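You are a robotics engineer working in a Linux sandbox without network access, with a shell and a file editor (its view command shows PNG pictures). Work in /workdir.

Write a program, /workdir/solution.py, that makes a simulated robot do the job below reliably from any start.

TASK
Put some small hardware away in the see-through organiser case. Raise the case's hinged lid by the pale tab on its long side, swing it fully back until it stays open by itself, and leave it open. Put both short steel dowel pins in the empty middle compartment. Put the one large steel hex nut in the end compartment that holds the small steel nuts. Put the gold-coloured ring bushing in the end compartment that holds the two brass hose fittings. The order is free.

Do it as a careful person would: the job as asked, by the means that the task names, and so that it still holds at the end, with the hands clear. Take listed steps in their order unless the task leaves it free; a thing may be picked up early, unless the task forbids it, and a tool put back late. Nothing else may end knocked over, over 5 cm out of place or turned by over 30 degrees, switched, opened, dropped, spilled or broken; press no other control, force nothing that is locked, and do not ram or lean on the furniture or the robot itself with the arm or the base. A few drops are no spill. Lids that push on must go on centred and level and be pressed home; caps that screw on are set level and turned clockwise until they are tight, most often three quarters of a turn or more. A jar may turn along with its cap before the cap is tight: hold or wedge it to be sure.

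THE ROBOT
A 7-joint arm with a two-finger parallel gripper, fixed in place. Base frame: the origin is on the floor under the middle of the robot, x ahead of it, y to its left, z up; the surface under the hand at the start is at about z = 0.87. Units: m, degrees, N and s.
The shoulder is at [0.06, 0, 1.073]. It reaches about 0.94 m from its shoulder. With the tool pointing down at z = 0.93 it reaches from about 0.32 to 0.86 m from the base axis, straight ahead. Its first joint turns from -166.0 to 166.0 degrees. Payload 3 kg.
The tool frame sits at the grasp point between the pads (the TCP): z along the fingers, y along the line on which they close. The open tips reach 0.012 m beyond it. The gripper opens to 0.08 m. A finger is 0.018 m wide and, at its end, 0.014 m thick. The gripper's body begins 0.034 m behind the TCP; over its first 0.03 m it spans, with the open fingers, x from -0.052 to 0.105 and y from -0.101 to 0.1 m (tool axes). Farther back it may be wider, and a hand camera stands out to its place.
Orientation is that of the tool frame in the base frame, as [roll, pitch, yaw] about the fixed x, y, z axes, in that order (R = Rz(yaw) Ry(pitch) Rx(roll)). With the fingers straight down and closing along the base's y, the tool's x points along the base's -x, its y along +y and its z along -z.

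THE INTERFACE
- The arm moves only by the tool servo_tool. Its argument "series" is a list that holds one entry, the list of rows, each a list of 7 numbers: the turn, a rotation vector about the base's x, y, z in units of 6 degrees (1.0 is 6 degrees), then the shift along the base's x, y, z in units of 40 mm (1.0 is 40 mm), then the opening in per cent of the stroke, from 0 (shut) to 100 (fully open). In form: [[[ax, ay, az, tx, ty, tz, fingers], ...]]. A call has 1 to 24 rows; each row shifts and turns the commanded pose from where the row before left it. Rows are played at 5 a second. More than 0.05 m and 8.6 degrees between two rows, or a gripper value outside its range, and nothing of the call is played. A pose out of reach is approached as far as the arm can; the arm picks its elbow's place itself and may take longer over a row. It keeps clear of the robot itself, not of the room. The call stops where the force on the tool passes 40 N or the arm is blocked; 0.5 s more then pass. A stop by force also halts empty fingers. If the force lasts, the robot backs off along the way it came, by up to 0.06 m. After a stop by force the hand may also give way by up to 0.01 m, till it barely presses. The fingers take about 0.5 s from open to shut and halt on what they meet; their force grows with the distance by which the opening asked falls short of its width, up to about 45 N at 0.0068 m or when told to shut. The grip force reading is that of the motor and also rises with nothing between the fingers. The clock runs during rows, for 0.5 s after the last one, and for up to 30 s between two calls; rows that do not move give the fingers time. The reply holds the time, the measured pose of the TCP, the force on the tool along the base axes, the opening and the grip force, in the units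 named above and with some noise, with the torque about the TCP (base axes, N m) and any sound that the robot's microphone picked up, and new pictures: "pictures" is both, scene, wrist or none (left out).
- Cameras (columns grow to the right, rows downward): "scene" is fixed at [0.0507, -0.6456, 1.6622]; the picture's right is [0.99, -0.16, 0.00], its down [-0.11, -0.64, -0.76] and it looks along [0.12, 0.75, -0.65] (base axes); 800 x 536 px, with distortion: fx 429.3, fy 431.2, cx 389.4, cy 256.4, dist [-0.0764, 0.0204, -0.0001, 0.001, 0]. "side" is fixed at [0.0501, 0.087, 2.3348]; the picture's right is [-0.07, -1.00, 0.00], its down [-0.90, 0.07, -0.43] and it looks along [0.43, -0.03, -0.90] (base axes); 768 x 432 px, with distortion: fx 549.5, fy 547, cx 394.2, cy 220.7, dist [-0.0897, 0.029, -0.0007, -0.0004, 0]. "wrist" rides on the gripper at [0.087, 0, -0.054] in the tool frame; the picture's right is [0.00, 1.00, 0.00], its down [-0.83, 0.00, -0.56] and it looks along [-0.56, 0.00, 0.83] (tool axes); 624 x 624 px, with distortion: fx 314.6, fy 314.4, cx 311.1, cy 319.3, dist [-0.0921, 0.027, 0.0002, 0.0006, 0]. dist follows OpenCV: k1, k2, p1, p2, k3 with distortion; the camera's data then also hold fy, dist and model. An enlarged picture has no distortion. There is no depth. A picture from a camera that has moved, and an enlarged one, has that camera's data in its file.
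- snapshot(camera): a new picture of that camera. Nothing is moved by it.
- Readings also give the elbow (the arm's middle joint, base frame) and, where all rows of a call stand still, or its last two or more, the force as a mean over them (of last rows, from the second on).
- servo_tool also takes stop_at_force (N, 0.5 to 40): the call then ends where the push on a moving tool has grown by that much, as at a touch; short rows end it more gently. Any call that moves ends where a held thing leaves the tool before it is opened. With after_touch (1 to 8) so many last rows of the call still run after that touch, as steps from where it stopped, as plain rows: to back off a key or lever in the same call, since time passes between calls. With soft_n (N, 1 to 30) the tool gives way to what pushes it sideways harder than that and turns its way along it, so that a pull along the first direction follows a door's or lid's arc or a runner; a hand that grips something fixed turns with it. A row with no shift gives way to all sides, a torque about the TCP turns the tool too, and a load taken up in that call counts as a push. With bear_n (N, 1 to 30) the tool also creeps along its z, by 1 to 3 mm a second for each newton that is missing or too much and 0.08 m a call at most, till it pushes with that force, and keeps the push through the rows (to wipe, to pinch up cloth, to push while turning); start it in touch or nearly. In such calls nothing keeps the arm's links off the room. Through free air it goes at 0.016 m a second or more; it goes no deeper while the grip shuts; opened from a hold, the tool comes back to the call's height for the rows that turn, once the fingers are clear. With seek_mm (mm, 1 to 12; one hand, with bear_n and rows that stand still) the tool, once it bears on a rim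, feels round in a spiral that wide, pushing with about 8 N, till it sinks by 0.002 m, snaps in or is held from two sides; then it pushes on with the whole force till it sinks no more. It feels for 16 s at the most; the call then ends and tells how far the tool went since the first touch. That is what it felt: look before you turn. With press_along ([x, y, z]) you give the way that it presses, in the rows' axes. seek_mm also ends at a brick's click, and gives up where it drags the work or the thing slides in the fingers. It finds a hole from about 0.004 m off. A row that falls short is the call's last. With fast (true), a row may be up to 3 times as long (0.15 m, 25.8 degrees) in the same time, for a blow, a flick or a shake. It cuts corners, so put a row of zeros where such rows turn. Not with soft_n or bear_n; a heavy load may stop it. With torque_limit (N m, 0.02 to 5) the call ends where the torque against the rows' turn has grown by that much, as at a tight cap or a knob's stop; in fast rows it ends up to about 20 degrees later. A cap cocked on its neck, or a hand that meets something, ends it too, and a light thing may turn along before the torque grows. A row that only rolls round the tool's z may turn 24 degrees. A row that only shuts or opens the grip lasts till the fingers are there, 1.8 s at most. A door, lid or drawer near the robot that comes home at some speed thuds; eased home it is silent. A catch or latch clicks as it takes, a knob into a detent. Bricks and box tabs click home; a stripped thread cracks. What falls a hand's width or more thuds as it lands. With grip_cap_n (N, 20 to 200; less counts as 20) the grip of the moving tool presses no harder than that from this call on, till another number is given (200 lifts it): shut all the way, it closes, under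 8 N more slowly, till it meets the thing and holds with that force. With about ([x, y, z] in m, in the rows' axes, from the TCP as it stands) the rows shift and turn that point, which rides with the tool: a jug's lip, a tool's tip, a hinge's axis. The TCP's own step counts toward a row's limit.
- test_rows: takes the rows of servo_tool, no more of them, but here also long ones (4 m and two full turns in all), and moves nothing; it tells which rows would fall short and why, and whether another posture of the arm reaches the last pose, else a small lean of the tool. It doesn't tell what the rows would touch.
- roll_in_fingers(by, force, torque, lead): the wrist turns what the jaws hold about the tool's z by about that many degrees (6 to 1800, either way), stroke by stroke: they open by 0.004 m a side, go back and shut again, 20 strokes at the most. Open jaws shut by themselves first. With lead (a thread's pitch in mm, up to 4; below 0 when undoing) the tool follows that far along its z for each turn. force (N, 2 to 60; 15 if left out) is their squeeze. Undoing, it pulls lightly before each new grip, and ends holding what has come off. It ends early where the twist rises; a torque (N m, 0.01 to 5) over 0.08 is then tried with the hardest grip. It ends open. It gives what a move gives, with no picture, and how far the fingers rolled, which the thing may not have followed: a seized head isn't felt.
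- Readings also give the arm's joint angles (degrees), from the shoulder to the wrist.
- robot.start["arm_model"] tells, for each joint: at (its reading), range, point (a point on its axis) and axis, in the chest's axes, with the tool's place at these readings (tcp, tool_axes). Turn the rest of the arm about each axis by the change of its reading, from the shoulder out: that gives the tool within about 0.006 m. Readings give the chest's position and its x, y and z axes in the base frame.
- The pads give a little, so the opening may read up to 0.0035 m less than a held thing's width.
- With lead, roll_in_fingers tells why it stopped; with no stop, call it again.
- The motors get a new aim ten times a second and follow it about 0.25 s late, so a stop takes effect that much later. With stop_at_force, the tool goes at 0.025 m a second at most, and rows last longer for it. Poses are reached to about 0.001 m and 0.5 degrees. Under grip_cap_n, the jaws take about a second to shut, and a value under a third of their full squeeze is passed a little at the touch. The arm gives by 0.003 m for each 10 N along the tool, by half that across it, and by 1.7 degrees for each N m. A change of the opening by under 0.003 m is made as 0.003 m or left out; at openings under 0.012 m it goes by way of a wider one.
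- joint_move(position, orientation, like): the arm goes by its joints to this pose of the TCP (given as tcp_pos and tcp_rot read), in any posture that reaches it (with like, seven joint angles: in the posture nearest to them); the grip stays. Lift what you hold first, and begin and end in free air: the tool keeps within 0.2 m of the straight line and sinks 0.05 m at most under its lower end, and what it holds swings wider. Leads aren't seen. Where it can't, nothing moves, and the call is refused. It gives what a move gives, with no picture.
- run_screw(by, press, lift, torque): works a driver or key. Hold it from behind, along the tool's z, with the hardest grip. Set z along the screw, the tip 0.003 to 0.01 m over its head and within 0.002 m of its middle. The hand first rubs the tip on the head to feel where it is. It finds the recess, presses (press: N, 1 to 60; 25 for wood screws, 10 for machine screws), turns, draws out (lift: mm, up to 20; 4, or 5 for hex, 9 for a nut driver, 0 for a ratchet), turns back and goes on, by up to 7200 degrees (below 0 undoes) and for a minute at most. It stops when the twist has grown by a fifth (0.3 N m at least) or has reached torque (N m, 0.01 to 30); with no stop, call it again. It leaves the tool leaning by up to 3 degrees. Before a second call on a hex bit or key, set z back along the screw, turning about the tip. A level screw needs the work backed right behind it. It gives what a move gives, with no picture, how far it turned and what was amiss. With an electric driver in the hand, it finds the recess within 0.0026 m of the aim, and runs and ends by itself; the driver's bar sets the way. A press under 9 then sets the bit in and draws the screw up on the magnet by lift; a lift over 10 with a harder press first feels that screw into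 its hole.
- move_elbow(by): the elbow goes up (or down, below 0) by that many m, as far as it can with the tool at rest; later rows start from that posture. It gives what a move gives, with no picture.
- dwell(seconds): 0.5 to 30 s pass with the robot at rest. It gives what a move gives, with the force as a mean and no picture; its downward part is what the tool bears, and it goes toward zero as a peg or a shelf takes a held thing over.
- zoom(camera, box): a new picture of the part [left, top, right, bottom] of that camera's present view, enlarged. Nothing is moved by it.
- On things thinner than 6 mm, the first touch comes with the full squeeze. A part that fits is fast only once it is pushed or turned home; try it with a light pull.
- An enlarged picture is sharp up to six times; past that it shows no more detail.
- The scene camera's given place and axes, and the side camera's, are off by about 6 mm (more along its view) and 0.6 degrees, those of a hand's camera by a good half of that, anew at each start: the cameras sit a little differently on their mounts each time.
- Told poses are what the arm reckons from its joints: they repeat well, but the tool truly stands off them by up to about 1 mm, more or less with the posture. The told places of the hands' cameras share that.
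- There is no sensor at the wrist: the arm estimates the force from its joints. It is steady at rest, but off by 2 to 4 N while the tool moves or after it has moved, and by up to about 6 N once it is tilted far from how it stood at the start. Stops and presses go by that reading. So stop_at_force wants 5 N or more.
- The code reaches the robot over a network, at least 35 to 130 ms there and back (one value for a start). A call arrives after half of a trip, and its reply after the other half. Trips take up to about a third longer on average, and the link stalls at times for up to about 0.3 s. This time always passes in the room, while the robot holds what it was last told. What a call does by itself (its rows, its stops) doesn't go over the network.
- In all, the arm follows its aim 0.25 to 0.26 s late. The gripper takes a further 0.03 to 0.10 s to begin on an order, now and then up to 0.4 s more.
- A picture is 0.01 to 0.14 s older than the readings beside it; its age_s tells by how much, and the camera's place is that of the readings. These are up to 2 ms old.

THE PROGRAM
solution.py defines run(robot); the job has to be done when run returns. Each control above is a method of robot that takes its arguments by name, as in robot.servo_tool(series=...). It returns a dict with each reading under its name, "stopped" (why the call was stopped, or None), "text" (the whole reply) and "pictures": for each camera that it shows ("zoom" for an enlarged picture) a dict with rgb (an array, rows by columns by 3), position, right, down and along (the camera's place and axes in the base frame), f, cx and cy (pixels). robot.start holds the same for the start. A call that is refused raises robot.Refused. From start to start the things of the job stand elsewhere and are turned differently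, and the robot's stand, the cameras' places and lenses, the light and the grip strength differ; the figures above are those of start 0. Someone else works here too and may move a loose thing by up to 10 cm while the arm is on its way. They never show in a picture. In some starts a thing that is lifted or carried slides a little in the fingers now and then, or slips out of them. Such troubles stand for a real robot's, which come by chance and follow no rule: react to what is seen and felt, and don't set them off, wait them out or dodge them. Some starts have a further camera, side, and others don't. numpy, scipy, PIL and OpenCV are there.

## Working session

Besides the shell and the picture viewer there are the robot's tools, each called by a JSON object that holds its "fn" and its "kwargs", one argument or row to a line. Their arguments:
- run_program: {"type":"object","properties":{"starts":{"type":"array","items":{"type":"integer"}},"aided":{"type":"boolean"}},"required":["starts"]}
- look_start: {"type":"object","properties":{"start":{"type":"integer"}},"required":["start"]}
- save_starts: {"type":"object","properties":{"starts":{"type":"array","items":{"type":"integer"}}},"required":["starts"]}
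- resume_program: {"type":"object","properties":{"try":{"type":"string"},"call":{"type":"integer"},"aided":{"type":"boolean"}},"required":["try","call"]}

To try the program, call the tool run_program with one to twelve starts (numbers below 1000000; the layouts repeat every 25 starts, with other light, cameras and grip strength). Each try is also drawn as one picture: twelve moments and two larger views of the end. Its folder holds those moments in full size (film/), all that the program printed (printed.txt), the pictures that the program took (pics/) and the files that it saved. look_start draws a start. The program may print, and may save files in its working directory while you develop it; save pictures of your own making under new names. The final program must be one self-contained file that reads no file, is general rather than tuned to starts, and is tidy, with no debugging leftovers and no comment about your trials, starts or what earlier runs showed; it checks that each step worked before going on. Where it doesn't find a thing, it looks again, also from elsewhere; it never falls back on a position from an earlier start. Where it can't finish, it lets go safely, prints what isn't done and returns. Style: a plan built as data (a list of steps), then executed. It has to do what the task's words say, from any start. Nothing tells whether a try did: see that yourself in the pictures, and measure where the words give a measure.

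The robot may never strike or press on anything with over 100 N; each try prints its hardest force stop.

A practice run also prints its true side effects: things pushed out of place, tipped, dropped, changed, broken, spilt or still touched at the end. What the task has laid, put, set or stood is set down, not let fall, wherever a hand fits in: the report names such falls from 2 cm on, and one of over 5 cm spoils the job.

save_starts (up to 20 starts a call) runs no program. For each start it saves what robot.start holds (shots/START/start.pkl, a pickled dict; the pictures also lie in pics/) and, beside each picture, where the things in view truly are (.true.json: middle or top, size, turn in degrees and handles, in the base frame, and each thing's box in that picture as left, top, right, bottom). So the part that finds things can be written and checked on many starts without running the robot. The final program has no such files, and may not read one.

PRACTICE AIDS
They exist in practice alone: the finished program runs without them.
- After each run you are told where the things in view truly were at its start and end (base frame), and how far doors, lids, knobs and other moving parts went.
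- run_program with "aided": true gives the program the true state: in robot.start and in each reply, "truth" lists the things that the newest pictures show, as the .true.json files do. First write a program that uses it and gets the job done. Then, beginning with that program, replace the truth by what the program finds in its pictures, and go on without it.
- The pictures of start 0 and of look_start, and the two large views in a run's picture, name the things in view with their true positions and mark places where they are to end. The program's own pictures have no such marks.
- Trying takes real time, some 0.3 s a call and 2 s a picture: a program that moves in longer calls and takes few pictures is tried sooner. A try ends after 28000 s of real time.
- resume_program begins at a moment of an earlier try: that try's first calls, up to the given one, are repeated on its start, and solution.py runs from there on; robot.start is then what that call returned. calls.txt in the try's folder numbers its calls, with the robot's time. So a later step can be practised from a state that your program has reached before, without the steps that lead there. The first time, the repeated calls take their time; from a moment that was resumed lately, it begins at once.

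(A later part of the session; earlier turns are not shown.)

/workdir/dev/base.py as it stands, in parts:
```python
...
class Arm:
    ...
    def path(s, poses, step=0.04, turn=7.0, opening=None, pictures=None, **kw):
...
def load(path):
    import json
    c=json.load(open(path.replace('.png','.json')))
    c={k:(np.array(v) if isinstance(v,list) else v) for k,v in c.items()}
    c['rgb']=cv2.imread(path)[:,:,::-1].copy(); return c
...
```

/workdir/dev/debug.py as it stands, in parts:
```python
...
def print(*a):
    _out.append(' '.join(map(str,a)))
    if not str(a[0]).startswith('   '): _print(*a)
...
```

{"fn": "run_program", "kwargs": {
  "starts": [210015,320016,430018,540019,650020,760023],
  "aided": false
}}

```text
start 210015: the program ran to its end; ended at 366 s after 179 calls; force stops 0; side effects: none; picture: runs/028_start210015/film.png
truly, at the start (base frame, m): fitting organiser box lid middle [0.598, -0.01, 0.967], turned to -0.0 degrees (shut 0.0, open 150.0); dowel pin middle [0.66, 0.433, 0.876], turned 131.0 degrees; fitting organiser box middle compartment top [0.6, -0.01, 0.873], turned -90.0 degrees; dowel pin middle [0.704, 0.618, 0.876], turned 159.0 degrees; hex nut middle [0.523, 0.558, 0.875], turned -167.0 degrees; fitting organiser box left compartment top [0.6, 0.107, 0.873], turned -90.0 degrees; bronze bushing middle [0.394, 0.349, 0.882], turned 162.0 degrees; fitting organiser box right compartment top [0.6, -0.127, 0.873], turned -90.0 degrees
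truly, at the end (base frame, m): fitting organiser box lid middle [0.81, -0.01, 1.038], turned to 142.9 degrees (shut 0.0, open 150.0); dowel pin middle [0.6, -0.036, 0.879], turned 90.0 degrees; fitting organiser box middle compartment top [0.601, -0.009, 0.873], turned -90.0 degrees; dowel pin middle [0.61, 0.011, 0.879], turned -88.0 degrees; hex nut middle [0.6, 0.084, 0.878], turned 150.0 degrees; fitting organiser box left compartment top [0.601, 0.107, 0.873], turned -90.0 degrees; bronze bushing middle [0.601, -0.148, 0.885], turned -166.0 degrees; fitting organiser box right compartment top [0.6, -0.126, 0.873], turned -90.0 degrees; fitting organiser box middle [0.601, -0.009, 0.917], turned -90.0 degrees; hose fitting middle [0.506, -0.091, 0.891], turned -84.0 degrees; hose fitting middle [0.507, -0.125, 0.891], turned -89.0 degrees; hex nut middle [0.506, 0.092, 0.876], turned -93.0 degrees; hex nut middle [0.505, 0.12, 0.876], turned -86.0 degrees; hex nut middle [0.505, 0.149, 0.876], turned -83.0 degrees; steel parallel middle [0.922, 0.152, 1.268], turned -89.0 degrees; quick-change holder middle [0.93, -0.18, 1.293], turned -91.0 degrees
truly, parts that move: fitting organiser box lid turns from 0 (shut) to 150 (open) degrees: -0 at the start, -0 to 143.1 on the way, 142.9 at the end; red tool cabinet top drawer slides from 0 (shut) to 344 (open) mm: 0 at the start, 0 to 0 on the way, 0 at the end
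put the other pin in the middle compartment: the arm fell short of a pose
All is put away.

start 320016: the program ran to its end; ended at 311 s after 160 calls; force stops 0; side effects: none; picture: runs/028_start320016/film.png
truly, at the start (base frame, m): fitting organiser box lid middle [0.548, -0.11, 0.967], turned to -0.0 degrees (shut 0.0, open 150.0); dowel pin middle [0.508, 0.264, 0.876], turned -88.0 degrees; fitting organiser box middle compartment top [0.55, -0.11, 0.873], turned -90.0 degrees; dowel pin middle [0.598, 0.518, 0.876], turned 102.0 degrees; hex nut middle [0.444, 0.335, 0.875], turned 60.0 degrees; fitting organiser box left compartment top [0.55, 0.007, 0.873], turned -90.0 degrees; bronze bushing middle [0.593, 0.317, 0.882], turned 72.0 degrees; fitting organiser box right compartment top [0.55, -0.227, 0.873], turned -90.0 degrees
truly, at the end (base frame, m): fitting organiser box lid middle [0.76, -0.11, 1.038], turned to 142.8 degrees (shut 0.0, open 150.0); dowel pin middle [0.55, -0.089, 0.879], turned 180.0 degrees; fitting organiser box middle compartment top [0.551, -0.11, 0.873], turned -90.0 degrees; dowel pin middle [0.549, -0.137, 0.879], turned 90.0 degrees; hex nut middle [0.549, -0.018, 0.878], turned 30.0 degrees; fitting organiser box left compartment top [0.552, 0.007, 0.873], turned -90.0 degrees; bronze bushing middle [0.549, -0.251, 0.885], turned 74.0 degrees; fitting organiser box right compartment top [0.551, -0.226, 0.873], turned -90.0 degrees; fitting organiser box middle [0.551, -0.11, 0.917], turned -90.0 degrees; hose fitting middle [0.457, -0.191, 0.891], turned -84.0 degrees; hose fitting middle [0.458, -0.225, 0.891], turned -89.0 degrees; hex nut middle [0.457, -0.008, 0.876], turned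 -93.0 degrees; hex nut middle [0.455, 0.019, 0.876], turned -86.0 degrees; hex nut middle [0.456, 0.048, 0.876], turned -83.0 degrees; steel parallel middle [0.872, 0.052, 1.268], turned -89.0 degrees; quick-change holder middle [0.88, -0.28, 1.293], turned -91.0 degrees
truly, parts that move: fitting organiser box lid turns from 0 (shut) to 150 (open) degrees: -0 at the start, -0 to 142.8 on the way, 142.8 at the end; red tool cabinet top drawer slides from 0 (shut) to 344 (open) mm: 0 at the start, 0 to 0 on the way, 0 at the end
All is put away.

start 430018: the program ran to its end; ended at 384 s after 202 calls; force stops 0; side effects: none; picture: runs/028_start430018/film.png
truly, at the start (base frame, m): fitting organiser box lid middle [0.5, 0.345, 0.967], turned to -0.0 degrees (shut 0.0, open 150.0); dowel pin middle [0.114, 0.573, 0.876], turned 63.0 degrees; fitting organiser box middle compartment top [0.502, 0.347, 0.873], turned -45.0 degrees; dowel pin middle [0.105, 0.676, 0.876], turned 35.0 degrees; hex nut middle [0.317, 0.518, 0.875], turned -147.0 degrees; bronze bushing middle [0.218, 0.379, 0.882], turned 82.0 degrees
truly, at the end (base frame, m): fitting organiser box lid middle [0.65, 0.495, 1.038], turned to 142.8 degrees (shut 0.0, open 150.0); dowel pin middle [0.484, 0.365, 0.879], turned -45.0 degrees; fitting organiser box middle compartment top [0.502, 0.347, 0.873], turned -45.0 degrees; dowel pin middle [0.522, 0.33, 0.879], turned 135.0 degrees; hex nut middle [0.405, 0.444, 0.878], turned -105.0 degrees; fitting organiser box left compartment top [0.42, 0.43, 0.873], turned -45.0 degrees; bronze bushing middle [0.568, 0.281, 0.885], turned 9.0 degrees; fitting organiser box right compartment top [0.585, 0.265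, 0.873], turned -45.0 degrees; fitting organiser box middle [0.502, 0.347, 0.917], turned -45.0 degrees; hose fitting middle [0.494, 0.223, 0.891], turned -38.0 degrees; hose fitting middle [0.518, 0.2, 0.891], turned -44.0 degrees; hex nut middle [0.363, 0.352, 0.876], turned -48.0 degrees; hex nut middle [0.343, 0.37, 0.876], turned -40.0 degrees; hex nut middle [0.323, 0.392, 0.876], turned -37.0 degrees; steel parallel middle [0.615, 0.689, 1.268], turned -44.0 degrees; quick-change holder middle [0.856, 0.459, 1.293], turned -46.0 degrees
truly, parts that move: fitting organiser box lid turns from 0 (shut) to 150 (open) degrees: -0 at the start, -0 to 142.8 on the way, 142.8 at the end
put the large nut with the small nuts: the hex nut slipped out of the fingers
All is put away.

start 540019: the program ran to its end; ended at 324 s after 163 calls; force stops 0; side effects: none; picture: runs/028_start540019/film.png
truly, at the start (base frame, m): fitting organiser box lid middle [0.345, -0.43, 0.967], turned to -0.0 degrees (shut 0.0, open 150.0); dowel pin middle [0.627, 0.07, 0.876], turned -90.0 degrees; fitting organiser box middle compartment top [0.346, -0.431, 0.873], turned -135.0 degrees; dowel pin middle [0.748, 0.153, 0.876], turned 88.0 degrees; hex nut middle [0.677, -0.176, 0.875], turned -86.0 degrees; fitting organiser box left compartment top [0.429, -0.349, 0.873], turned -135.0 degrees; bronze bushing middle [0.465, -0.181, 0.882], turned 13.0 degrees; fitting organiser box right compartment top [0.264, -0.514, 0.873], turned -135.0 degrees
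truly, at the end (base frame, m): fitting organiser box lid middle [0.495, -0.58, 1.037], turned to 142.9 degrees (shut 0.0, open 150.0); dowel pin middle [0.363, -0.416, 0.879], turned 135.0 degrees; fitting organiser box middle compartment top [0.347, -0.432, 0.873], turned -135.0 degrees; dowel pin middle [0.328, -0.45, 0.879], turned 45.0 degrees; hex nut middle [0.413, -0.365, 0.878], turned -75.0 degrees; fitting organiser box left compartment top [0.43, -0.349, 0.873], turned -135.0 degrees; bronze bushing middle [0.283, -0.498, 0.885], turned -19.0 degrees; fitting organiser box right compartment top [0.264, -0.514, 0.873], turned -135.0 degrees; fitting organiser box middle [0.347, -0.432, 0.917], turned -135.0 degrees; hose fitting middle [0.223, -0.423, 0.891], turned -128.0 degrees; hose fitting middle [0.199, -0.447, 0.891], turned -134.0 degrees; hex nut middle [0.352, -0.293, 0.876], turned -138.0 degrees; hex nut middle [0.37, -0.272, 0.876], turned -131.0 degrees; hex nut middle [0.391, -0.252, 0.876], turned -128.0 degrees; steel parallel middle [0.689, -0.544, 1.268], turned -134.0 degrees; quick-change holder middle [0.459, -0.785, 1.293], turned -136.0 degrees
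truly, parts that move: fitting organiser box lid turns from 0 (shut) to 150 (open) degrees: -0 at the start, -0 to 142.9 on the way, 142.9 at the end
All is put away.

start 650020: the program ran to its end; ended at 314 s after 162 calls; force stops 0; side effects: none; picture: runs/028_start650020/film.png
truly, at the start (base frame, m): fitting organiser box lid middle [0.5, 0.345, 0.967], turned to -0.0 degrees (shut 0.0, open 150.0); dowel pin middle [0.163, 0.506, 0.876], turned 64.0 degrees; dowel pin middle [0.199, 0.702, 0.876], turned 54.0 degrees; hex nut middle [0.094, 0.487, 0.875], turned 41.0 degrees; fitting organiser box left compartment top [0.419, 0.429, 0.873], turned -45.0 degrees; bronze bushing middle [0.207, 0.404, 0.882], turned -33.0 degrees; fitting organiser box right compartment top [0.584, 0.264, 0.873], turned -45.0 degrees
truly, at the end (base frame, m): fitting organiser box lid middle [0.65, 0.495, 1.037], turned to 142.9 degrees (shut 0.0, open 150.0); dowel pin middle [0.483, 0.365, 0.879], turned -45.0 degrees; fitting organiser box middle compartment top [0.502, 0.347, 0.873], turned -45.0 degrees; dowel pin middle [0.521, 0.327, 0.879], turned 135.0 degrees; hex nut middle [0.403, 0.446, 0.878], turned -45.0 degrees; fitting organiser box left compartment top [0.42, 0.43, 0.873], turned -45.0 degrees; bronze bushing middle [0.567, 0.279, 0.885], turned -119.0 degrees; fitting organiser box right compartment top [0.584, 0.265, 0.873], turned -45.0 degrees; fitting organiser box middle [0.502, 0.347, 0.917], turned -45.0 degrees; hose fitting middle [0.493, 0.223, 0.891], turned -38.0 degrees; hose fitting middle [0.517, 0.199, 0.891], turned -44.0 degrees; hex nut middle [0.363, 0.352, 0.876], turned -48.0 degrees; hex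 nut middle [0.343, 0.37, 0.876], turned -41.0 degrees; hex nut middle [0.323, 0.391, 0.876], turned -38.0 degrees; steel parallel middle [0.615, 0.689, 1.268], turned -44.0 degrees; quick-change holder middle [0.856, 0.459, 1.293], turned -46.0 degrees
truly, parts that move: fitting organiser box lid turns from 0 (shut) to 150 (open) degrees: -0 at the start, -0 to 142.9 on the way, 142.9 at the end
All is put away.

start 760023: the program ran to its end; ended at 326 s after 165 calls; force stops 0; side effects: none; picture: runs/028_start760023/film.png
truly, at the start (base frame, m): fitting organiser box lid middle [0.547, -0.11, 0.967], turned to -0.0 degrees (shut 0.0, open 150.0); dowel pin middle [0.435, 0.257, 0.876], turned 14.0 degrees; fitting organiser box middle compartment top [0.55, -0.11, 0.873], turned -90.0 degrees; dowel pin middle [0.671, 0.595, 0.876], turned 35.0 degrees; hex nut middle [0.613, 0.323, 0.875], turned -136.0 degrees; fitting organiser box left compartment top [0.55, 0.006, 0.873], turned -90.0 degrees; bronze bushing middle [0.574, 0.365, 0.882], turned -3.0 degrees; fitting organiser box right compartment top [0.55, -0.227, 0.873], turned -90.0 degrees
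truly, at the end (base frame, m): fitting organiser box lid middle [0.76, -0.11, 1.038], turned to 142.8 degrees (shut 0.0, open 150.0); dowel pin middle [0.55, -0.083, 0.879], turned -90.0 degrees; fitting organiser box middle compartment top [0.551, -0.11, 0.873], turned -90.0 degrees; dowel pin middle [0.551, -0.135, 0.879], turned -89.0 degrees; hex nut middle [0.55, -0.016, 0.878], turned -90.0 degrees; fitting organiser box left compartment top [0.551, 0.007, 0.873], turned -90.0 degrees; bronze bushing middle [0.55, -0.248, 0.885], turned -44.0 degrees; fitting organiser box right compartment top [0.551, -0.227, 0.873], turned -90.0 degrees; fitting organiser box middle [0.551, -0.11, 0.917], turned -90.0 degrees; hose fitting middle [0.457, -0.192, 0.891], turned -83.0 degrees; hose fitting middle [0.458, -0.226, 0.891], turned -89.0 degrees; hex nut middle [0.456, -0.008, 0.876], turned -93.0 degrees; hex nut middle [0.455, 0.019, 0.876], turned -86.0 degrees; hex nut middle [0.456, 0.048, 0.876], turned -82.0 degrees; steel parallel middle [0.872, 0.052, 1.268], turned -89.0 degrees; quick-change holder middle [0.88, -0.281, 1.293], turned -91.0 degrees
truly, parts that move: fitting organiser box lid turns from 0 (shut) to 150 (open) degrees: -0 at the start, -0 to 142.8 on the way, 142.8 at the end
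All is put away.
```

```bash
cd /workdir; cat > /tmp/zs.py <<'EOF'
import sys,glob,json,numpy as np
from PIL import Image,ImageDraw
def sheet(d,first,last,out,kinds=('wrist','zoom'),w=260,cols=6):
    fs=[f for f in sorted(glob.glob(d+'/pics/*.png')) if first<=int(f.split('/')[-1][:3])<=last and any(k in f.split('/')[-1] for k in kinds)]
    M=Image.new('RGB',(w*cols,w*((len(fs)+cols-1)//cols)))
    for i,f in enumerate(fs):
        im=Image.open(f).convert('RGB').resize((w,w)); c=json.load(open(f[:-4]+'.json'))
        ImageDraw.Draw(im).text((3,3),f.split('/')[-1][:-4]+' '+str(np.round(c['position'],2)),fill=(255,255,0)); M.paste(im,(w*(i%cols),w*(i//cols)))
    M.save(out); print(len(fs))
if __name__=='__main__': sheet(sys.argv[1],int(sys.argv[2]),int(sys.argv[3]),sys.argv[4])
EOF
python3 - <<'EOF'
import glob,json,numpy as np
for d,lo in (('runs/028_start430018',55),('runs/027_start15005',120),('runs/028_start210015',120)):
    print(d); o=[]
    for f in sorted(glob.glob(d+'/pics/*wrist.json')):
        n=int(f.split('/')[-1][:3]); c=json.load(open(f))
        if n>=lo: o.append('%d:%s'%(n,','.join('%.2f'%x for x in c['position'])))
    print('  '.join(o[:24]))
EOF
```

```text
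runs/028_start430018
57:0.14,0.34,0.99  78:0.39,0.23,1.25  80:0.51,0.19,1.12  84:0.39,0.23,1.25  86:0.13,0.37,1.33  92:0.27,0.42,1.12  100:0.33,0.52,1.02  114:0.39,0.23,1.25  116:0.34,0.35,1.12  122:0.39,0.40,1.19  129:0.30,0.31,1.13  137:0.21,0.25,1.12  142:0.17,0.22,1.12  148:0.14,0.27,1.00  167:0.39,0.23,1.25  169:0.34,0.35,1.12  172:0.39,0.23,1.25  174:0.10,0.47,1.12  180:0.09,0.49,0.99  200:0.39,0.23,1.25  202:0.43,0.27,1.12  205:0.39,0.23,1.25  208:0.10,0.56,1.11  213:0.05,0.62,1.00
runs/027_start15005
120:0.36,0.27,1.26  123:0.12,0.37,1.33  126:0.25,0.59,1.09  133:0.35,0.84,1.01  154:0.36,0.27,1.26  156:0.39,0.31,1.13  159:0.36,0.27,1.26  162:0.13,0.37,1.33  166:0.21,0.51,1.12  173:0.27,0.64,1.01  184:0.36,0.27,1.26  186:0.21,0.51,1.12  192:0.18,0.52,0.97  211:0.36,0.27,1.26  214:0.39,0.31,1.13  218:0.36,0.27,1.26
runs/028_start210015
120:0.49,0.11,1.12  123:0.44,-0.01,1.25  125:0.37,0.21,1.33  129:0.57,0.37,1.10  136:0.71,0.38,1.00  156:0.44,-0.01,1.25  159:0.49,-0.01,1.12  162:0.44,-0.01,1.25  164:0.37,0.21,1.33  167:0.51,0.43,1.09  178:0.44,-0.01,1.26  180:0.51,0.43,1.09  188:0.70,0.62,1.02  209:0.44,-0.01,1.25  211:0.49,-0.01,1.12  215:0.44,-0.01,1.25
```

```bash
cd /workdir; python3 - <<'EOF'
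import sys; sys.path.insert(0,'/tmp')
from zs import sheet
from PIL import Image
sheet('runs/028_start430018',92,149,'/tmp/a.png',w=200,cols=8)
sheet('runs/027_start15005',166,194,'/tmp/b.png',w=260)
EOF
sed -n 73,95p runs/028_start430018/calls.txt | tr '\n' ';'; echo; sed -n 136,160p runs/028_start210015/calls.txt | tr '\n' ';'
```

```text
28
9
73 153.0 s test_rows;74 158.4 s servo_tool;75 159.8 s servo_tool;76 163.6 s servo_tool;77 164.4 s servo_tool;78 164.6 s zoom;79 166.6 s servo_tool;80 168.4 s servo_tool;81 170.8 s servo_tool;82 171.9 s servo_tool;83 173.7 s servo_tool;84 174.5 s servo_tool;85 174.6 s test_rows;86 176.9 s servo_tool;87 177.7 s servo_tool;88 183.1 s servo_tool;89 183.9 s servo_tool;90 186.5 s servo_tool;91 187.3 s servo_tool;92 187.6 s zoom;93 189.0 s zoom;94 190.5 s zoom;95 193.1 s servo_tool;
136 263.8 s servo_tool;137 264.6 s servo_tool;138 264.6 s zoom;139 266.5 s test_rows;140 272.0 s servo_tool;141 277.4 s servo_tool;142 282.8 s servo_tool;143 286.1 s servo_tool;144 288.8 s joint_move;145 292.4 s servo_tool;146 293.1 s servo_tool;147 297.6 s servo_tool;148 298.4 s servo_tool;149 298.5 s zoom;150 300.3 s test_rows;151 305.6 s servo_tool;152 310.4 s servo_tool;153 314.9 s servo_tool;154 315.6 s servo_tool;155 315.6 s zoom;156 317.6 s servo_tool;157 319.6 s servo_tool;158 321.9 s servo_tool;159 322.9 s servo_tool;160 324.8 s servo_tool;
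```

View /tmp/a.png

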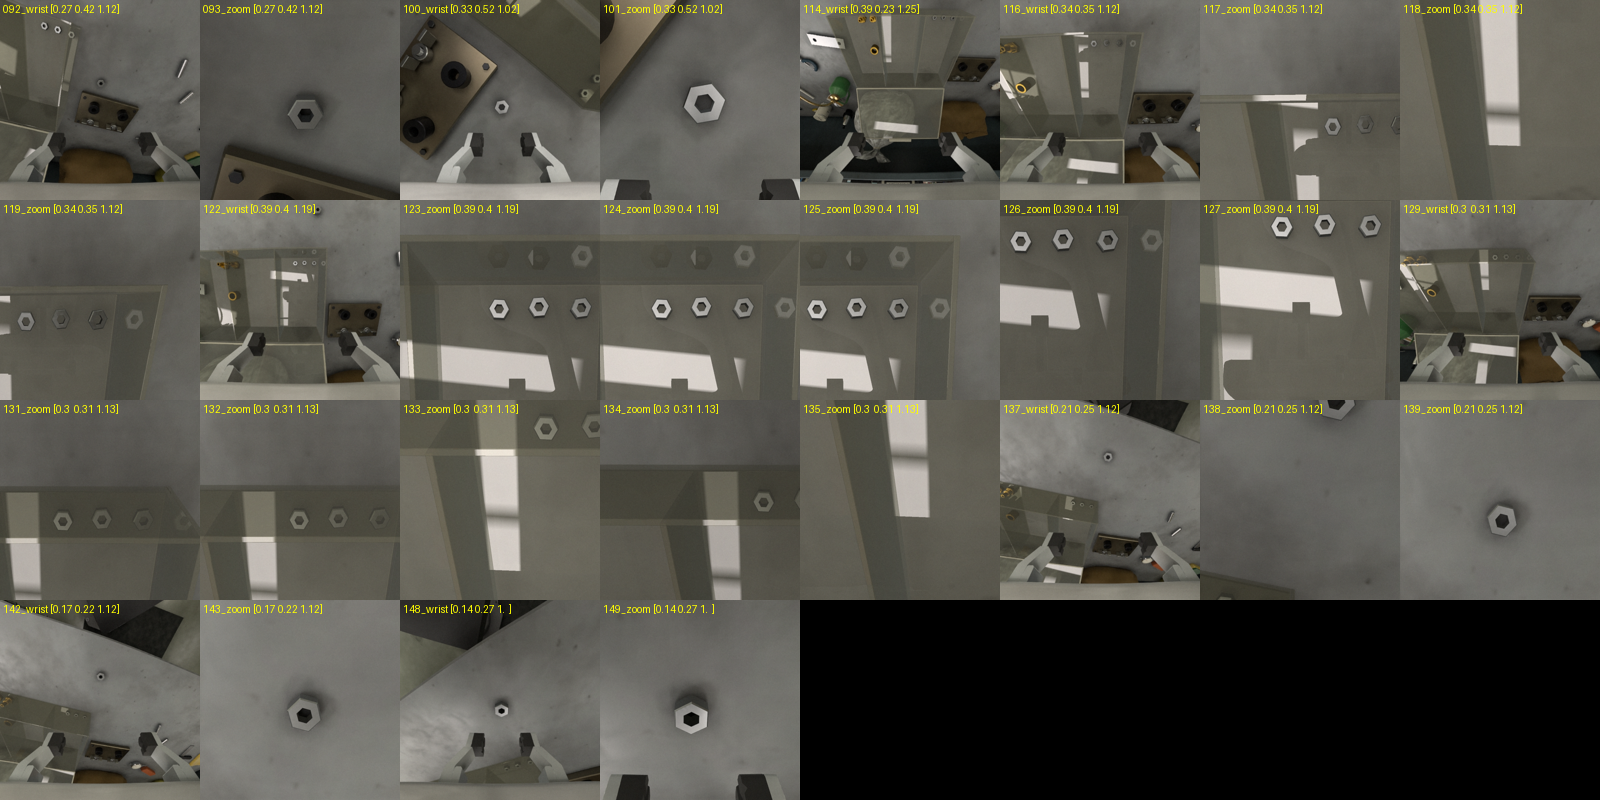

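View /tmp/b.png

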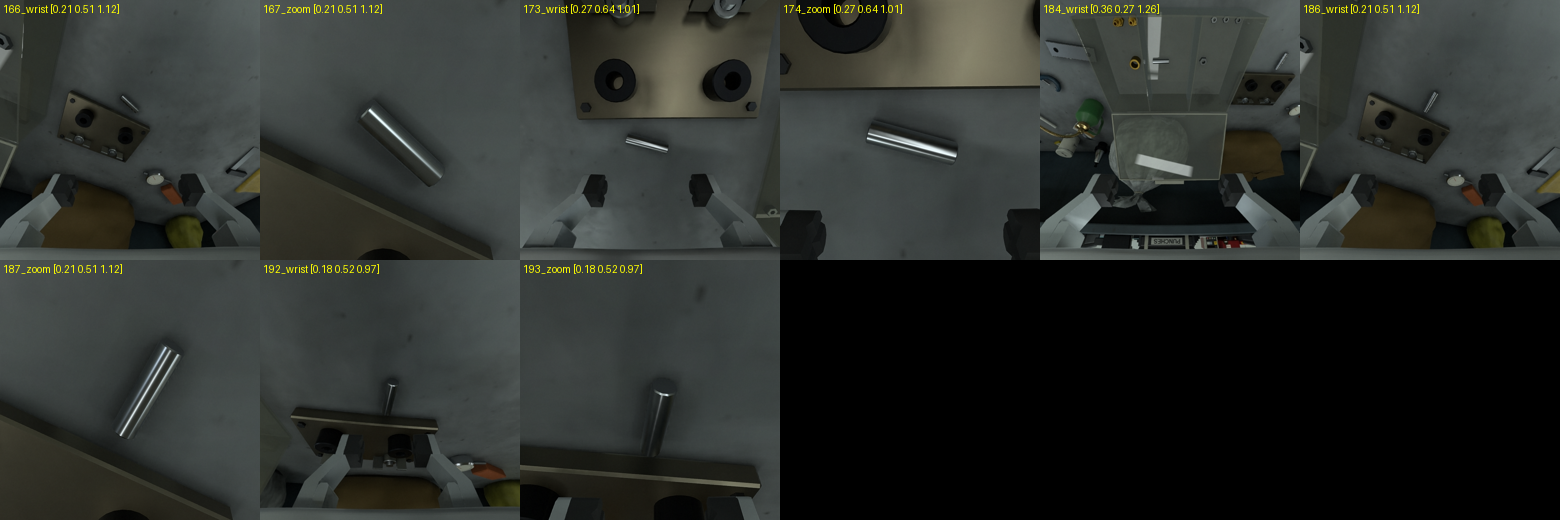

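```bash
cd /workdir; python3 - <<'EOF'
import glob,re,numpy as np
real=[];false=[]
for f in sorted(glob.glob('runs/0[12][0-9]_*/debug.txt')):
    if int(f[5:8])<15: continue
    t=open(f).read()
    m=re.search(r'case \[([^\]]*)\] (\S+) mount',t)
    if not m: continue
    foot=np.array(m.group(1).split(),float)[:2]; y=np.radians(float(m.group(2))); R=np.array([[np.cos(y),np.sin(y)],[-np.sin(y),np.cos(y)]])
    for l in t.splitlines():
        g=re.search(r"guess \[([^\]]*)\] d(\S+) \[\('(\w+)', (\d), (\S+?)\).*\('\[([^\]]*)\]'",l)
        if not g: continue
        p=R@(np.array(g.group(6).split(),float)-foot)
        if abs(p[0])<0.115 and abs(p[1])<0.175:
            k=g.group(3); s=float(g.group(5)); home={'dow':0,'hex':0.1165,'rin':-0.1165}[k]
            (real if abs(p[1]-home)<0.045 and abs(p[0])<0.04 else false).append((s,k,f[5:-10],np.round(p,3).tolist()))
real.sort(); false.sort(reverse=True)
print(len(real),'in place, lowest:'); [print('  ',r) for r in real[:12]]
print(len(false),'elsewhere, highest:'); [print('  ',r) for r in false[:8]]
EOF
```

```text
167 in place, lowest:
   (0.08, 'hex', '016_start112', [0.001, 0.072])
   (0.09, 'dow', '018_start108', [-0.013, -0.044])
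   (0.09, 'hex', '019_start103', [-0.004, 0.076])
   (0.11, 'dow', '018_start103', [-0.01, -0.034])
   (0.11, 'dow', '019_start103', [0.01, -0.035])
   (0.11, 'dow', '019_start109', [-0.01, -0.041])
   (0.11, 'dow', '019_start109', [-0.01, -0.028])
   (0.11, 'hex', '016_start112', [-0.009, 0.082])
   (0.12, 'dow', '019_start103', [0.007, -0.035])
   (0.12, 'hex', '019_start109', [0.032, 0.079])
   (0.13, 'dow', '018_start108', [-0.04, 0.025])
   (0.13, 'hex', '018_start103', [-0.007, 0.076])
369 elsewhere, highest:
   (0.66, 'rin', '019_start109', [0.0, 0.007])
   (0.63, 'rin', '019_start103', [0.006, 0.003])
   (0.6, 'dow', '018_start108', [-0.082, -0.027])
   (0.59, 'dow', '018_start108', [-0.081, -0.027])
   (0.58, 'dow', '019_start103', [-0.076, -0.025])
   (0.58, 'dow', '018_start108', [-0.082, -0.027])
   (0.58, 'dow', '018_start108', [-0.082, -0.028])
   (0.57, 'dow', '018_start108', [-0.081, -0.027])
```

```bash
cd /workdir && wc -l solution.py && grep -n "range(-15" -B12 -A12 src/d_arm.py; cat dev/build.sh; ls
```

```text
1254 solution.py
116-@dataclass(frozen=True, eq=False)
117-class Grasp:
118-    pose: Pose
119-    opening: float
120-    width: float              # of the part, once it is held
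121-
122-
123-def closing_lines(part):
124-    """The ways to close on a part: (direction, how awkward it is, the part's width when held)."""
125-    kind = part.kind
126-    if part.lying:
127-        across = [(part.yaw + 90 + askew, (askew / 25) ** 2, kind.width) for askew in range(-50, 51, 10)]
128:        endwise = [(part.yaw + askew, 0.8 + (askew / 10) ** 2, kind.length) for askew in range(-15, 16, 5)]
129-        return across + endwise
130-    if kind is NUT:
131-        return [(part.yaw + flat + askew, (askew / 20) ** 2, kind.width)
132-                for flat in (30, 90, 150) for askew in range(-20, 21, 10)]
133-    return [(direction, 0.0, kind.width) for direction in range(0, 180, 10)]
134-
135-
136-def grasp_pose(part, heading, lean, ahead):
137-    """The pose with the pads `ahead` of the part's middle and their lowest corner just off the ground.
138-
139-    A pin is taken a little off its middle, so that two of them find room end to end.
140-    """
#!/bin/bash
cd /workdir; cat src/[a-e]_*.py > solution.py; [ "$1" = debug ] && cat dev/debug.py >> solution.py; python3 -c "exec(open('solution.py').read())" && wc -l solution.py
dev
pics
runs
shots
solution.py
src
start0
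```

```bash
cd /workdir && sed -n 1,420p solution.py
```

```text
"""Open the organiser case by its tab and put two pins, a nut and a bushing into it.

Lengths are in metres and angles in degrees; places are in the robot's base frame.
"""
import re
from collections.abc import Callable
from contextlib import suppress
from dataclasses import dataclass, replace
from itertools import islice, product

import cv2
import numpy as np
from scipy.optimize import least_squares, minimize
from scipy.spatial.transform import Rotation

UP = np.array([0.0, 0.0, 1.0])
BENCH_Z = 0.87
SHOULDER = np.array([0.06, 0.0, 1.073])
CAMERA = np.array([0.087, 0.0, -0.054])    # in the tool frame
STROKE = 0.08
SPIN_RANGE = (-128.0, 218.0)
STRETCH_RANGE = (0.215, 0.717)
MAST_BEARING = 85.0                        # farther left, the raised arm nears the mast on its stand


class Trouble(Exception):
    """A step did not work out."""


class FellShort(Trouble):
    """The arm did not reach a pose, though nothing was in its way."""


class Lost(Trouble):
    """A thing is not to be found, so trying the step again is of no use."""


# ---------------------------------------------------------------- geometry

def level(angle):
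    """The horizontal unit vector at this angle from the base's x."""
    return np.array([np.cos(np.radians(angle)), np.sin(np.radians(angle)), 0.0])


def turn(axis, angle):
    return Rotation.from_rotvec(np.asarray(axis, float) * angle, degrees=True).as_matrix()


def unit(vectors):
    return vectors / np.linalg.norm(vectors, axis=-1, keepdims=True)


def wrap(angle, middle=0.0):
    return (angle - middle + 180.0) % 360.0 - 180.0 + middle


def bearing(point):
    """The direction of a point as seen from the arm's first axis."""
    return np.degrees(np.arctan2(point[1] - SHOULDER[1], point[0] - SHOULDER[0]))


def radius(point):
    return np.hypot(*(point - SHOULDER)[:2])


def at_height(point, z):
    return np.array([point[0], point[1], z])


def around(angle, distance, z):
    return at_height(SHOULDER + distance * level(angle), z)


@dataclass(frozen=True, eq=False)
class Pose:
    """The hand at `place`, fingers down, with the camera looking along `heading`.

    `lean` turns the hand about its closing line, camera up; `roll` turns it about its x.
    """
    place: np.ndarray
    heading: float
    lean: float = 0.0
    roll: float = 0.0

    @staticmethod
    def measured(reading):
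        axes = Rotation.from_euler("xyz", reading["tcp_rot"], degrees=True).as_matrix()
        heading, roll, lean = Rotation.from_matrix(axes * [-1, 1, -1]).as_euler("ZXY", degrees=True)
        return Pose(np.array(reading["tcp_pos"], float), heading, lean, -roll)

    @property
    def axes(self):
        angles = [self.heading, -self.roll, self.lean]
        return Rotation.from_euler("ZXY", angles, degrees=True).as_matrix() * [-1, 1, -1]

    @property
    def spin(self):
        """How far the wrist is turned against the arm, counted within its range."""
        return wrap(self.heading - bearing(self.place), np.mean(SPIN_RANGE))

    @property
    def stretch(self):
        """The distance that the upper arm and the forearm have to span."""
        way = self.axes[:, 2]
        span = self.place - 0.21 * way - SHOULDER
        return np.linalg.norm(span - 0.088 * unit(span - way * (span @ way)))

    @property
    def is_workable(self):
        return (SPIN_RANGE[0] < self.spin < SPIN_RANGE[1]
                and STRETCH_RANGE[0] < self.stretch < STRETCH_RANGE[1])

    def points(self, in_tool_frame):
        return self.place + in_tool_frame @ self.axes.T

    def angle_to(self, other):
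        return np.degrees(Rotation.from_matrix(other.axes @ self.axes.T).magnitude())

    def moved(self, shift):
        return replace(self, place=self.place + shift)

    def backed(self, distance):
        return self.moved(-distance * self.axes[:, 2])

    def backed_to(self, z):
        return self.backed((self.place[2] - z) / self.axes[2, 2])


def swing(start, goal):
    """Poses that lead round the robot from start to goal without overwinding the wrist."""
    first, last = (np.array([bearing(p.place), p.spin, p.lean, p.roll, radius(p.place), p.place[2]])
                   for p in (start, goal))
    count = int(np.abs(last - first)[:4].max() / 14) + 1
    return [Pose(around(angle, distance, z), angle + spin, lean, roll)
            for angle, spin, lean, roll, distance, z in np.linspace(first, last, count + 1)[1:]]


def box_points(*spans, step=0.009):
    """Points on the faces of a box, given by its spans in x, y and z."""
    ticks = [np.linspace(low, high, int(np.ceil((high - low) / step)) + 1) for low, high in spans]
    points = np.stack(np.meshgrid(*ticks), axis=-1).reshape(-1, 3)
    return points[(points[..., None] == np.array(spans)).any(axis=(1, 2))]


def box_distance(points, *spans):
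    low, high = np.array(spans).T
    return np.linalg.norm(np.maximum(np.maximum(low - points, points - high), 0), axis=-1)


# The hand without its fingers, in the tool frame: body, connector, camera, its bracket, wrist.
HAND_BODY = np.vstack([
    box_points((-0.025, 0.025), (-0.101, 0.101), (-0.05, -0.034)),
    box_points((-0.031, 0.031), (-0.101, 0.101), (-0.1, -0.05)),
    box_points((-0.052, -0.031), (-0.035, 0.035), (-0.1, -0.05)),
    box_points((0.073, 0.108), (-0.03, 0.03), (-0.09, -0.053)),
    box_points((0.031, 0.073), (-0.01, 0.01), (-0.1, -0.086)),
    box_points((-0.045, 0.045), (-0.045, 0.045), (-0.29, -0.1), step=0.025)])


def finger_points(gap):
    """Points on both fingers in the tool frame; the fingers thicken toward their roots."""
    points = box_points((-0.009, 0.009), (0.0, 0.014), (-0.034, 0.012), step=0.005)
    points[:, 1] = gap / 2 + points[:, 1] * np.interp(points[:, 2], [-0.034, 0.0], [1.9, 1.0])
    return np.vstack([points, points * [1, -1, 1]])


# ---------------------------------------------------------------- pictures

class View:
    """One picture of the wrist camera, with the means to measure in it.

    `mount` is a shared array: the camera's true offset from its told place (three shifts and
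    a rotation vector, in its own axes). It is filled in when the camera is calibrated.
    """

    def __init__(self, picture, mount, gap):
        self.rgb = picture["rgb"].astype(np.float32)
        self.shade = np.log(self.rgb.mean(axis=2) + 8)
        self.told_place = np.array(picture["position"], float)
        self.told_axes = np.column_stack([picture[k] for k in ("right", "down", "along")])
        self.focal = np.array([picture["f"], picture.get("fy", picture["f"])])
        self.middle = np.array([picture["cx"], picture["cy"]])
        self.dist = picture.get("dist", np.zeros(5))
        self.mount, self.gap = mount, gap

    @property
    def place(self):
        return self.told_place + self.told_axes @ self.mount[:3]

    def project(self, points):
        """Pixels of points, and whether each is in the picture and not behind the hand."""
        axes = self.told_axes @ Rotation.from_rotvec(self.mount[3:]).as_matrix()
        local = (points - self.place) @ axes
        depth = np.maximum(local[..., 2], 1e-6)
        x, y = np.clip(local[..., 0] / depth, -2, 2), np.clip(local[..., 1] / depth, -2, 2)
        k1, k2, p1, p2, k3 = self.dist
        r2 = x * x + y * y
        gain = 1 + r2 * (k1 + r2 * (k2 + r2 * k3))
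        pixels = np.stack([x * gain + 2 * p1 * x * y + p2 * (r2 + 2 * x * x),
                           y * gain + 2 * p2 * x * y + p1 * (r2 + 2 * y * y)], axis=-1)
        pixels = pixels * self.focal + self.middle
        inside = np.all((pixels > 2) & (pixels < np.array(self.shade.shape[::-1]) - 3), axis=-1)
        clear = (y < 0.23) | ((y < 0.72) & (np.abs(x) < (self.gap / 2 - 0.005) / 0.105))
        return pixels, inside & clear & (local[..., 2] > 0.01)

    def sample(self, image, points):
        """Values of an image of this view at a 2-D array of points, and which are seen."""
        pixels, seen = self.project(points)
        values = cv2.remap(image, pixels.astype(np.float32), None, cv2.INTER_LINEAR,
                           borderMode=cv2.BORDER_REPLICATE)
        return values, seen


def grid(centre, half, step, yaw=0.0):
    """A level square of points: rows run along `yaw`, columns to the left of it."""
    ticks = np.arange(-round(half / step), round(half / step) + 1) * step
    return centre + ticks[:, None, None] * level(yaw) + ticks[None, :, None] * level(yaw + 90)


def shifted(image, rows, columns):
    return np.roll(image, (-rows, -columns), axis=(0, 1))


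def yellowness(log_colour):
    return (log_colour[..., 0] + log_colour[..., 1]) / 2 - log_colour[..., 2]


# ---------------------------------------------------------------- the case

CASE_HALF = np.array([0.115, 0.175])     # half its depth and half its length
CASE_HEIGHT = 0.094
FLOOR_HEIGHT = 0.003
WALL = 0.003
HINGE_HEIGHT = 0.097
COMPARTMENT_PITCH = 0.1165
RIM_HALF = np.array([0.1135, 0.1735])    # middle line of the lid's pale rim
RIM_WIDTH = 0.004
RIM_FACE = 0.0035                        # its faces lie this far off the lid's middle plane
TAB_REACH = 0.247                        # from the hinge to the tab's edge
TAB_HALF = 0.05


@dataclass(frozen=True)
class Case:
    """The case: the middle of its foot, the direction from tab to hinge, the lid's angle."""
    foot: np.ndarray
    yaw: float
    lid: float = 0.0

    @property
    def axes(self):
        """Rows: backward (toward the hinge), to the left, up."""
        return np.array([level(self.yaw), level(self.yaw + 90), UP])

    def point(self, back, left, up):
        return self.foot + np.stack(np.broadcast_arrays(back, left, up), axis=-1) @ self.axes

    def local(self, points):
        return (points - self.foot) @ self.axes.T

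    def on_lid(self, out, left, off):
        """A point `out` from the hinge and `off` the lid's middle plane, toward its top."""
        cos, sin = np.cos(np.radians(self.lid)), np.sin(np.radians(self.lid))
        return self.point(CASE_HALF[0] - out * cos + off * sin, left,
                          HINGE_HEIGHT + out * sin + off * cos)

    def covers(self, point, margin=0.0):
        return bool(np.all(np.abs(self.local(point)[:2]) < CASE_HALF + margin))

    def clearance(self, points):
        """The least distance from these points to the walls, the dividers and the lid."""
        depth, length = CASE_HALF
        local, high = self.local(points), (0.0, CASE_HEIGHT)
        folded = np.abs(local) * [1, 1, 0] + local * UP
        lid_axes = np.array([self.on_lid(*way) - self.on_lid(0, 0, 0) for way in np.eye(3)])
        on_lid = (points - self.on_lid(0, 0, 0)) @ lid_axes.T
        return min(each.min() for each in (
            box_distance(folded, (depth - WALL, depth), (0, length), high),
            box_distance(folded, (0, depth), (length - WALL, length), high),
            box_distance(folded, (0, depth), COMPARTMENT_PITCH / 2 + np.array([-WALL, WALL]) / 2, high),
            box_distance(on_lid, (0, TAB_REACH), (-length, length), (-0.004, 0.004))))

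    def hides(self, eye, spot):
        """Whether the line of sight to a spot passes through a wall or the lid."""
        return self.clearance(np.linspace(spot + 0.008 * UP, eye, 200)) < 0.002

    def rim(self):
        """Points along the upper face of the lid's rim, side by side, and its way at each."""
        depth, length = RIM_HALF
        run = np.linspace(-0.94, 0.94, 30)
        beside_tab = np.sign(run) * np.interp(np.abs(run), [0, 1], [TAB_HALF + 0.005, length])
        sides = [(-depth, run * length), (depth, beside_tab), (run * depth, length), (run * depth, -length)]
        face = RIM_FACE if self.lid < 90 else -RIM_FACE
        lines = [self.on_lid(CASE_HALF[0] + out, left, face) for out, left in sides]
        ways = [np.broadcast_to(unit(line[-1] - line[0]), line.shape) for line in lines]
        return np.vstack(lines), np.vstack(ways)


def search_case(view):
    """The best match for the shut lid's rim and tab in a picture: (share of rim seen, case)."""
    step = 0.002
    centre = at_height(around(bearing(view.place), 0.55, 0), BENCH_Z + HINGE_HEIGHT + RIM_FACE)
    shade, seen = view.sample(cv2.GaussianBlur(view.shade, (0, 0), 0.7), grid(centre, 0.56, step))
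    size = len(shade)
    depth, length = np.round(RIM_HALF / step).astype(int)
    best = (-1.0, None, None)
    for yaw in np.arange(0, 180, 2.0):
        spin = cv2.getRotationMatrix2D((size // 2, size // 2), -yaw, 1)
        image = cv2.warpAffine(shade, spin, (size, size), borderMode=cv2.BORDER_REPLICATE)
        valid = cv2.warpAffine(seen.astype(np.uint8), spin, (size, size))
        score = 0
        for (rows, columns), extent, apart in (((1, 0), length, depth), ((0, 1), depth, length)):
            smooth = cv2.blur(image, (1 + 4 * rows, 1 + 4 * columns))
            ridge = smooth - np.maximum(shifted(smooth, 3 * rows, 3 * columns),
                                        shifted(smooth, -3 * rows, -3 * columns))
            ridge = cv2.dilate(np.clip(ridge / 0.06 - 0.4, 0, 1) * valid,
                               np.ones((1 + 4 * rows, 1 + 4 * columns)))
            line = cv2.blur(ridge, (1 + 2 * extent * rows, 1 + 2 * extent * columns),
                            borderType=cv2.BORDER_CONSTANT)
            score += sum(shifted(line, k * rows, k * columns) for k in (apart, -apart)) / 4
        _, top, _, (column, row) = cv2.minMaxLoc(score)
        if top > best[0]:
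            offset = (row - size // 2) * level(yaw) + (column - size // 2) * level(yaw + 90)
            best = (top, at_height(centre + offset * step, BENCH_Z), yaw)
    share, foot, yaw = best
    case = fit_case([view], Case(foot, yaw), [0.02, 0.02, 0, 3, 0, 0, 0])
    return share, max((case, replace(case, yaw=case.yaw - 180)), key=lambda c: tab_contrast(view, c))


def tab_contrast(view, case):
    """How much paler the place of the tab is than what lies just beyond it and beside it."""
    left = np.linspace(-0.8, 0.8, 12)[None, :] * TAB_HALF
    on, beyond, right_of, left_of = (
        np.median(view.sample(view.shade, case.on_lid(TAB_REACH + out, left + aside, RIM_FACE))[0])
        for out, aside in ((-0.007, 0), (0.012, 0), (-0.007, -0.11), (-0.007, 0.11)))
    return on - np.median([beyond, right_of, left_of])


def rim_profiles(view, case, offsets):
    """How much the picture looks like the rim at these offsets across it, point by point.

    Returns the strengths, the places that they belong to, and which rim points are in view.
    """
    points, ways = case.rim()
    across = unit(np.cross(ways, points - view.place))
    places = points[:, None] + offsets[None, :, None] * across[:, None]
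    smooth = cv2.GaussianBlur(view.shade, (0, 0), 0.6)

    def strip(aside):
        return np.mean([view.sample(smooth, places + (aside * across + k * ways)[:, None])[0]
                        for k in (-0.003, -0.001, 0.001, 0.003)], axis=0)

    rise = strip(-0.25 * RIM_WIDTH) - strip(-RIM_WIDTH)
    fall = strip(0.25 * RIM_WIDTH) - strip(RIM_WIDTH)
    strength = np.sqrt(np.maximum(rise, 0) * np.maximum(fall, 0))
    return strength, places, view.project(places)[1].all(axis=1)


def by_sides(shown, seen):
    """The mean of `shown` over the rim points in view, with each side counting alike."""
    shown, seen = (each.reshape(*each.shape[:-1], 4, -1).sum(axis=-1) for each in (shown * seen, seen))
    counted = seen >= 6
    return np.sum(counted * shown / np.maximum(seen, 1), axis=-1) / np.maximum(counted.sum(axis=-1), 3)


def rim_share(view, case):
    """The share of the rim that the picture shows where the model has it."""
    strength, _, seen = rim_profiles(view, case, np.linspace(-0.002, 0.002, 5))
    return by_sides(strength.max(axis=1) > 0.04, seen)


def fit_case(views, case, freedom, reaches=(0.012, 0.005, 0.003)):
    """Move the case's model, and the camera's mount, until the rim lies on the pictures.

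    `freedom` tells how far each unknown may plausibly be off: x, y, z, yaw, the lid's angle,
    then the mount's shift and its turn. Zero holds an unknown fast.
    """
    scale = np.repeat(freedom, [1, 1, 1, 1, 1, 3, 3]) * np.r_[np.ones(8), np.radians([1, 1, 1])]
    mount = views[0].mount
    first_mount = mount.copy()

    def adopt(unknowns):
        change = unknowns * scale
        mount[:] = first_mount + change[5:]
        return Case(case.foot + change[:3], case.yaw + change[3], case.lid + change[4])

    def misses(unknowns, marks):
        points, ways = adopt(unknowns).rim()
        errors = []
        for view, found, pixels in marks:
            here = view.project(points[found])[0]
            way = unit(view.project(points[found] + 0.002 * ways[found])[0] - here)
            errors.append((pixels - here)[:, 0] * way[:, 1] - (pixels - here)[:, 1] * way[:, 0])
        errors = np.concatenate(errors) / 0.7
        return np.r_[np.sign(errors) * np.sqrt(np.log1p(errors ** 2)), unknowns]

    unknowns = np.zeros(len(scale))
    for reach in reaches:
        marks = []
        for view in views:
            offsets = np.arange(-reach, reach + 1e-6, 0.00025)
            strength, places, seen = rim_profiles(view, adopt(unknowns), offsets)
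            found = np.flatnonzero(seen & (strength.max(axis=1) > 0.04))
            peaks = places[found, strength[found].argmax(axis=1)]
            marks.append((view, found, view.project(peaks)[0]))
        unknowns = least_squares(misses, unknowns, args=(marks,), max_nfev=25).x
    return adopt(unknowns)


def follow_case(view, case):
    """The case as this picture shows it now, with its lid's angle; None if it is not made out."""
    pale = cv2.morphologyEx(cv2.GaussianBlur(view.shade, (0, 0), 0.7), cv2.MORPH_TOPHAT, np.ones((9, 9)))
    pale = cv2.GaussianBlur(cv2.dilate(np.clip(pale / 0.15 - 0.3, 0, 1), np.ones((3, 3))), (0, 0), 1.5)

    def best_shift(guess, shifts):
        scores = by_sides(*view.sample(pale, guess.rim()[0] + shifts[:, None]))
        return scores.max(), replace(guess, foot=guess.foot + shifts[scores.argmax()])

    in_place = ((replace(case, lid=lid), np.zeros((1, 3))) for lid in np.arange(0, 151, 1.5))
    far_and_wide = grid(np.zeros(3), 0.11, 0.005).reshape(-1, 3)
```

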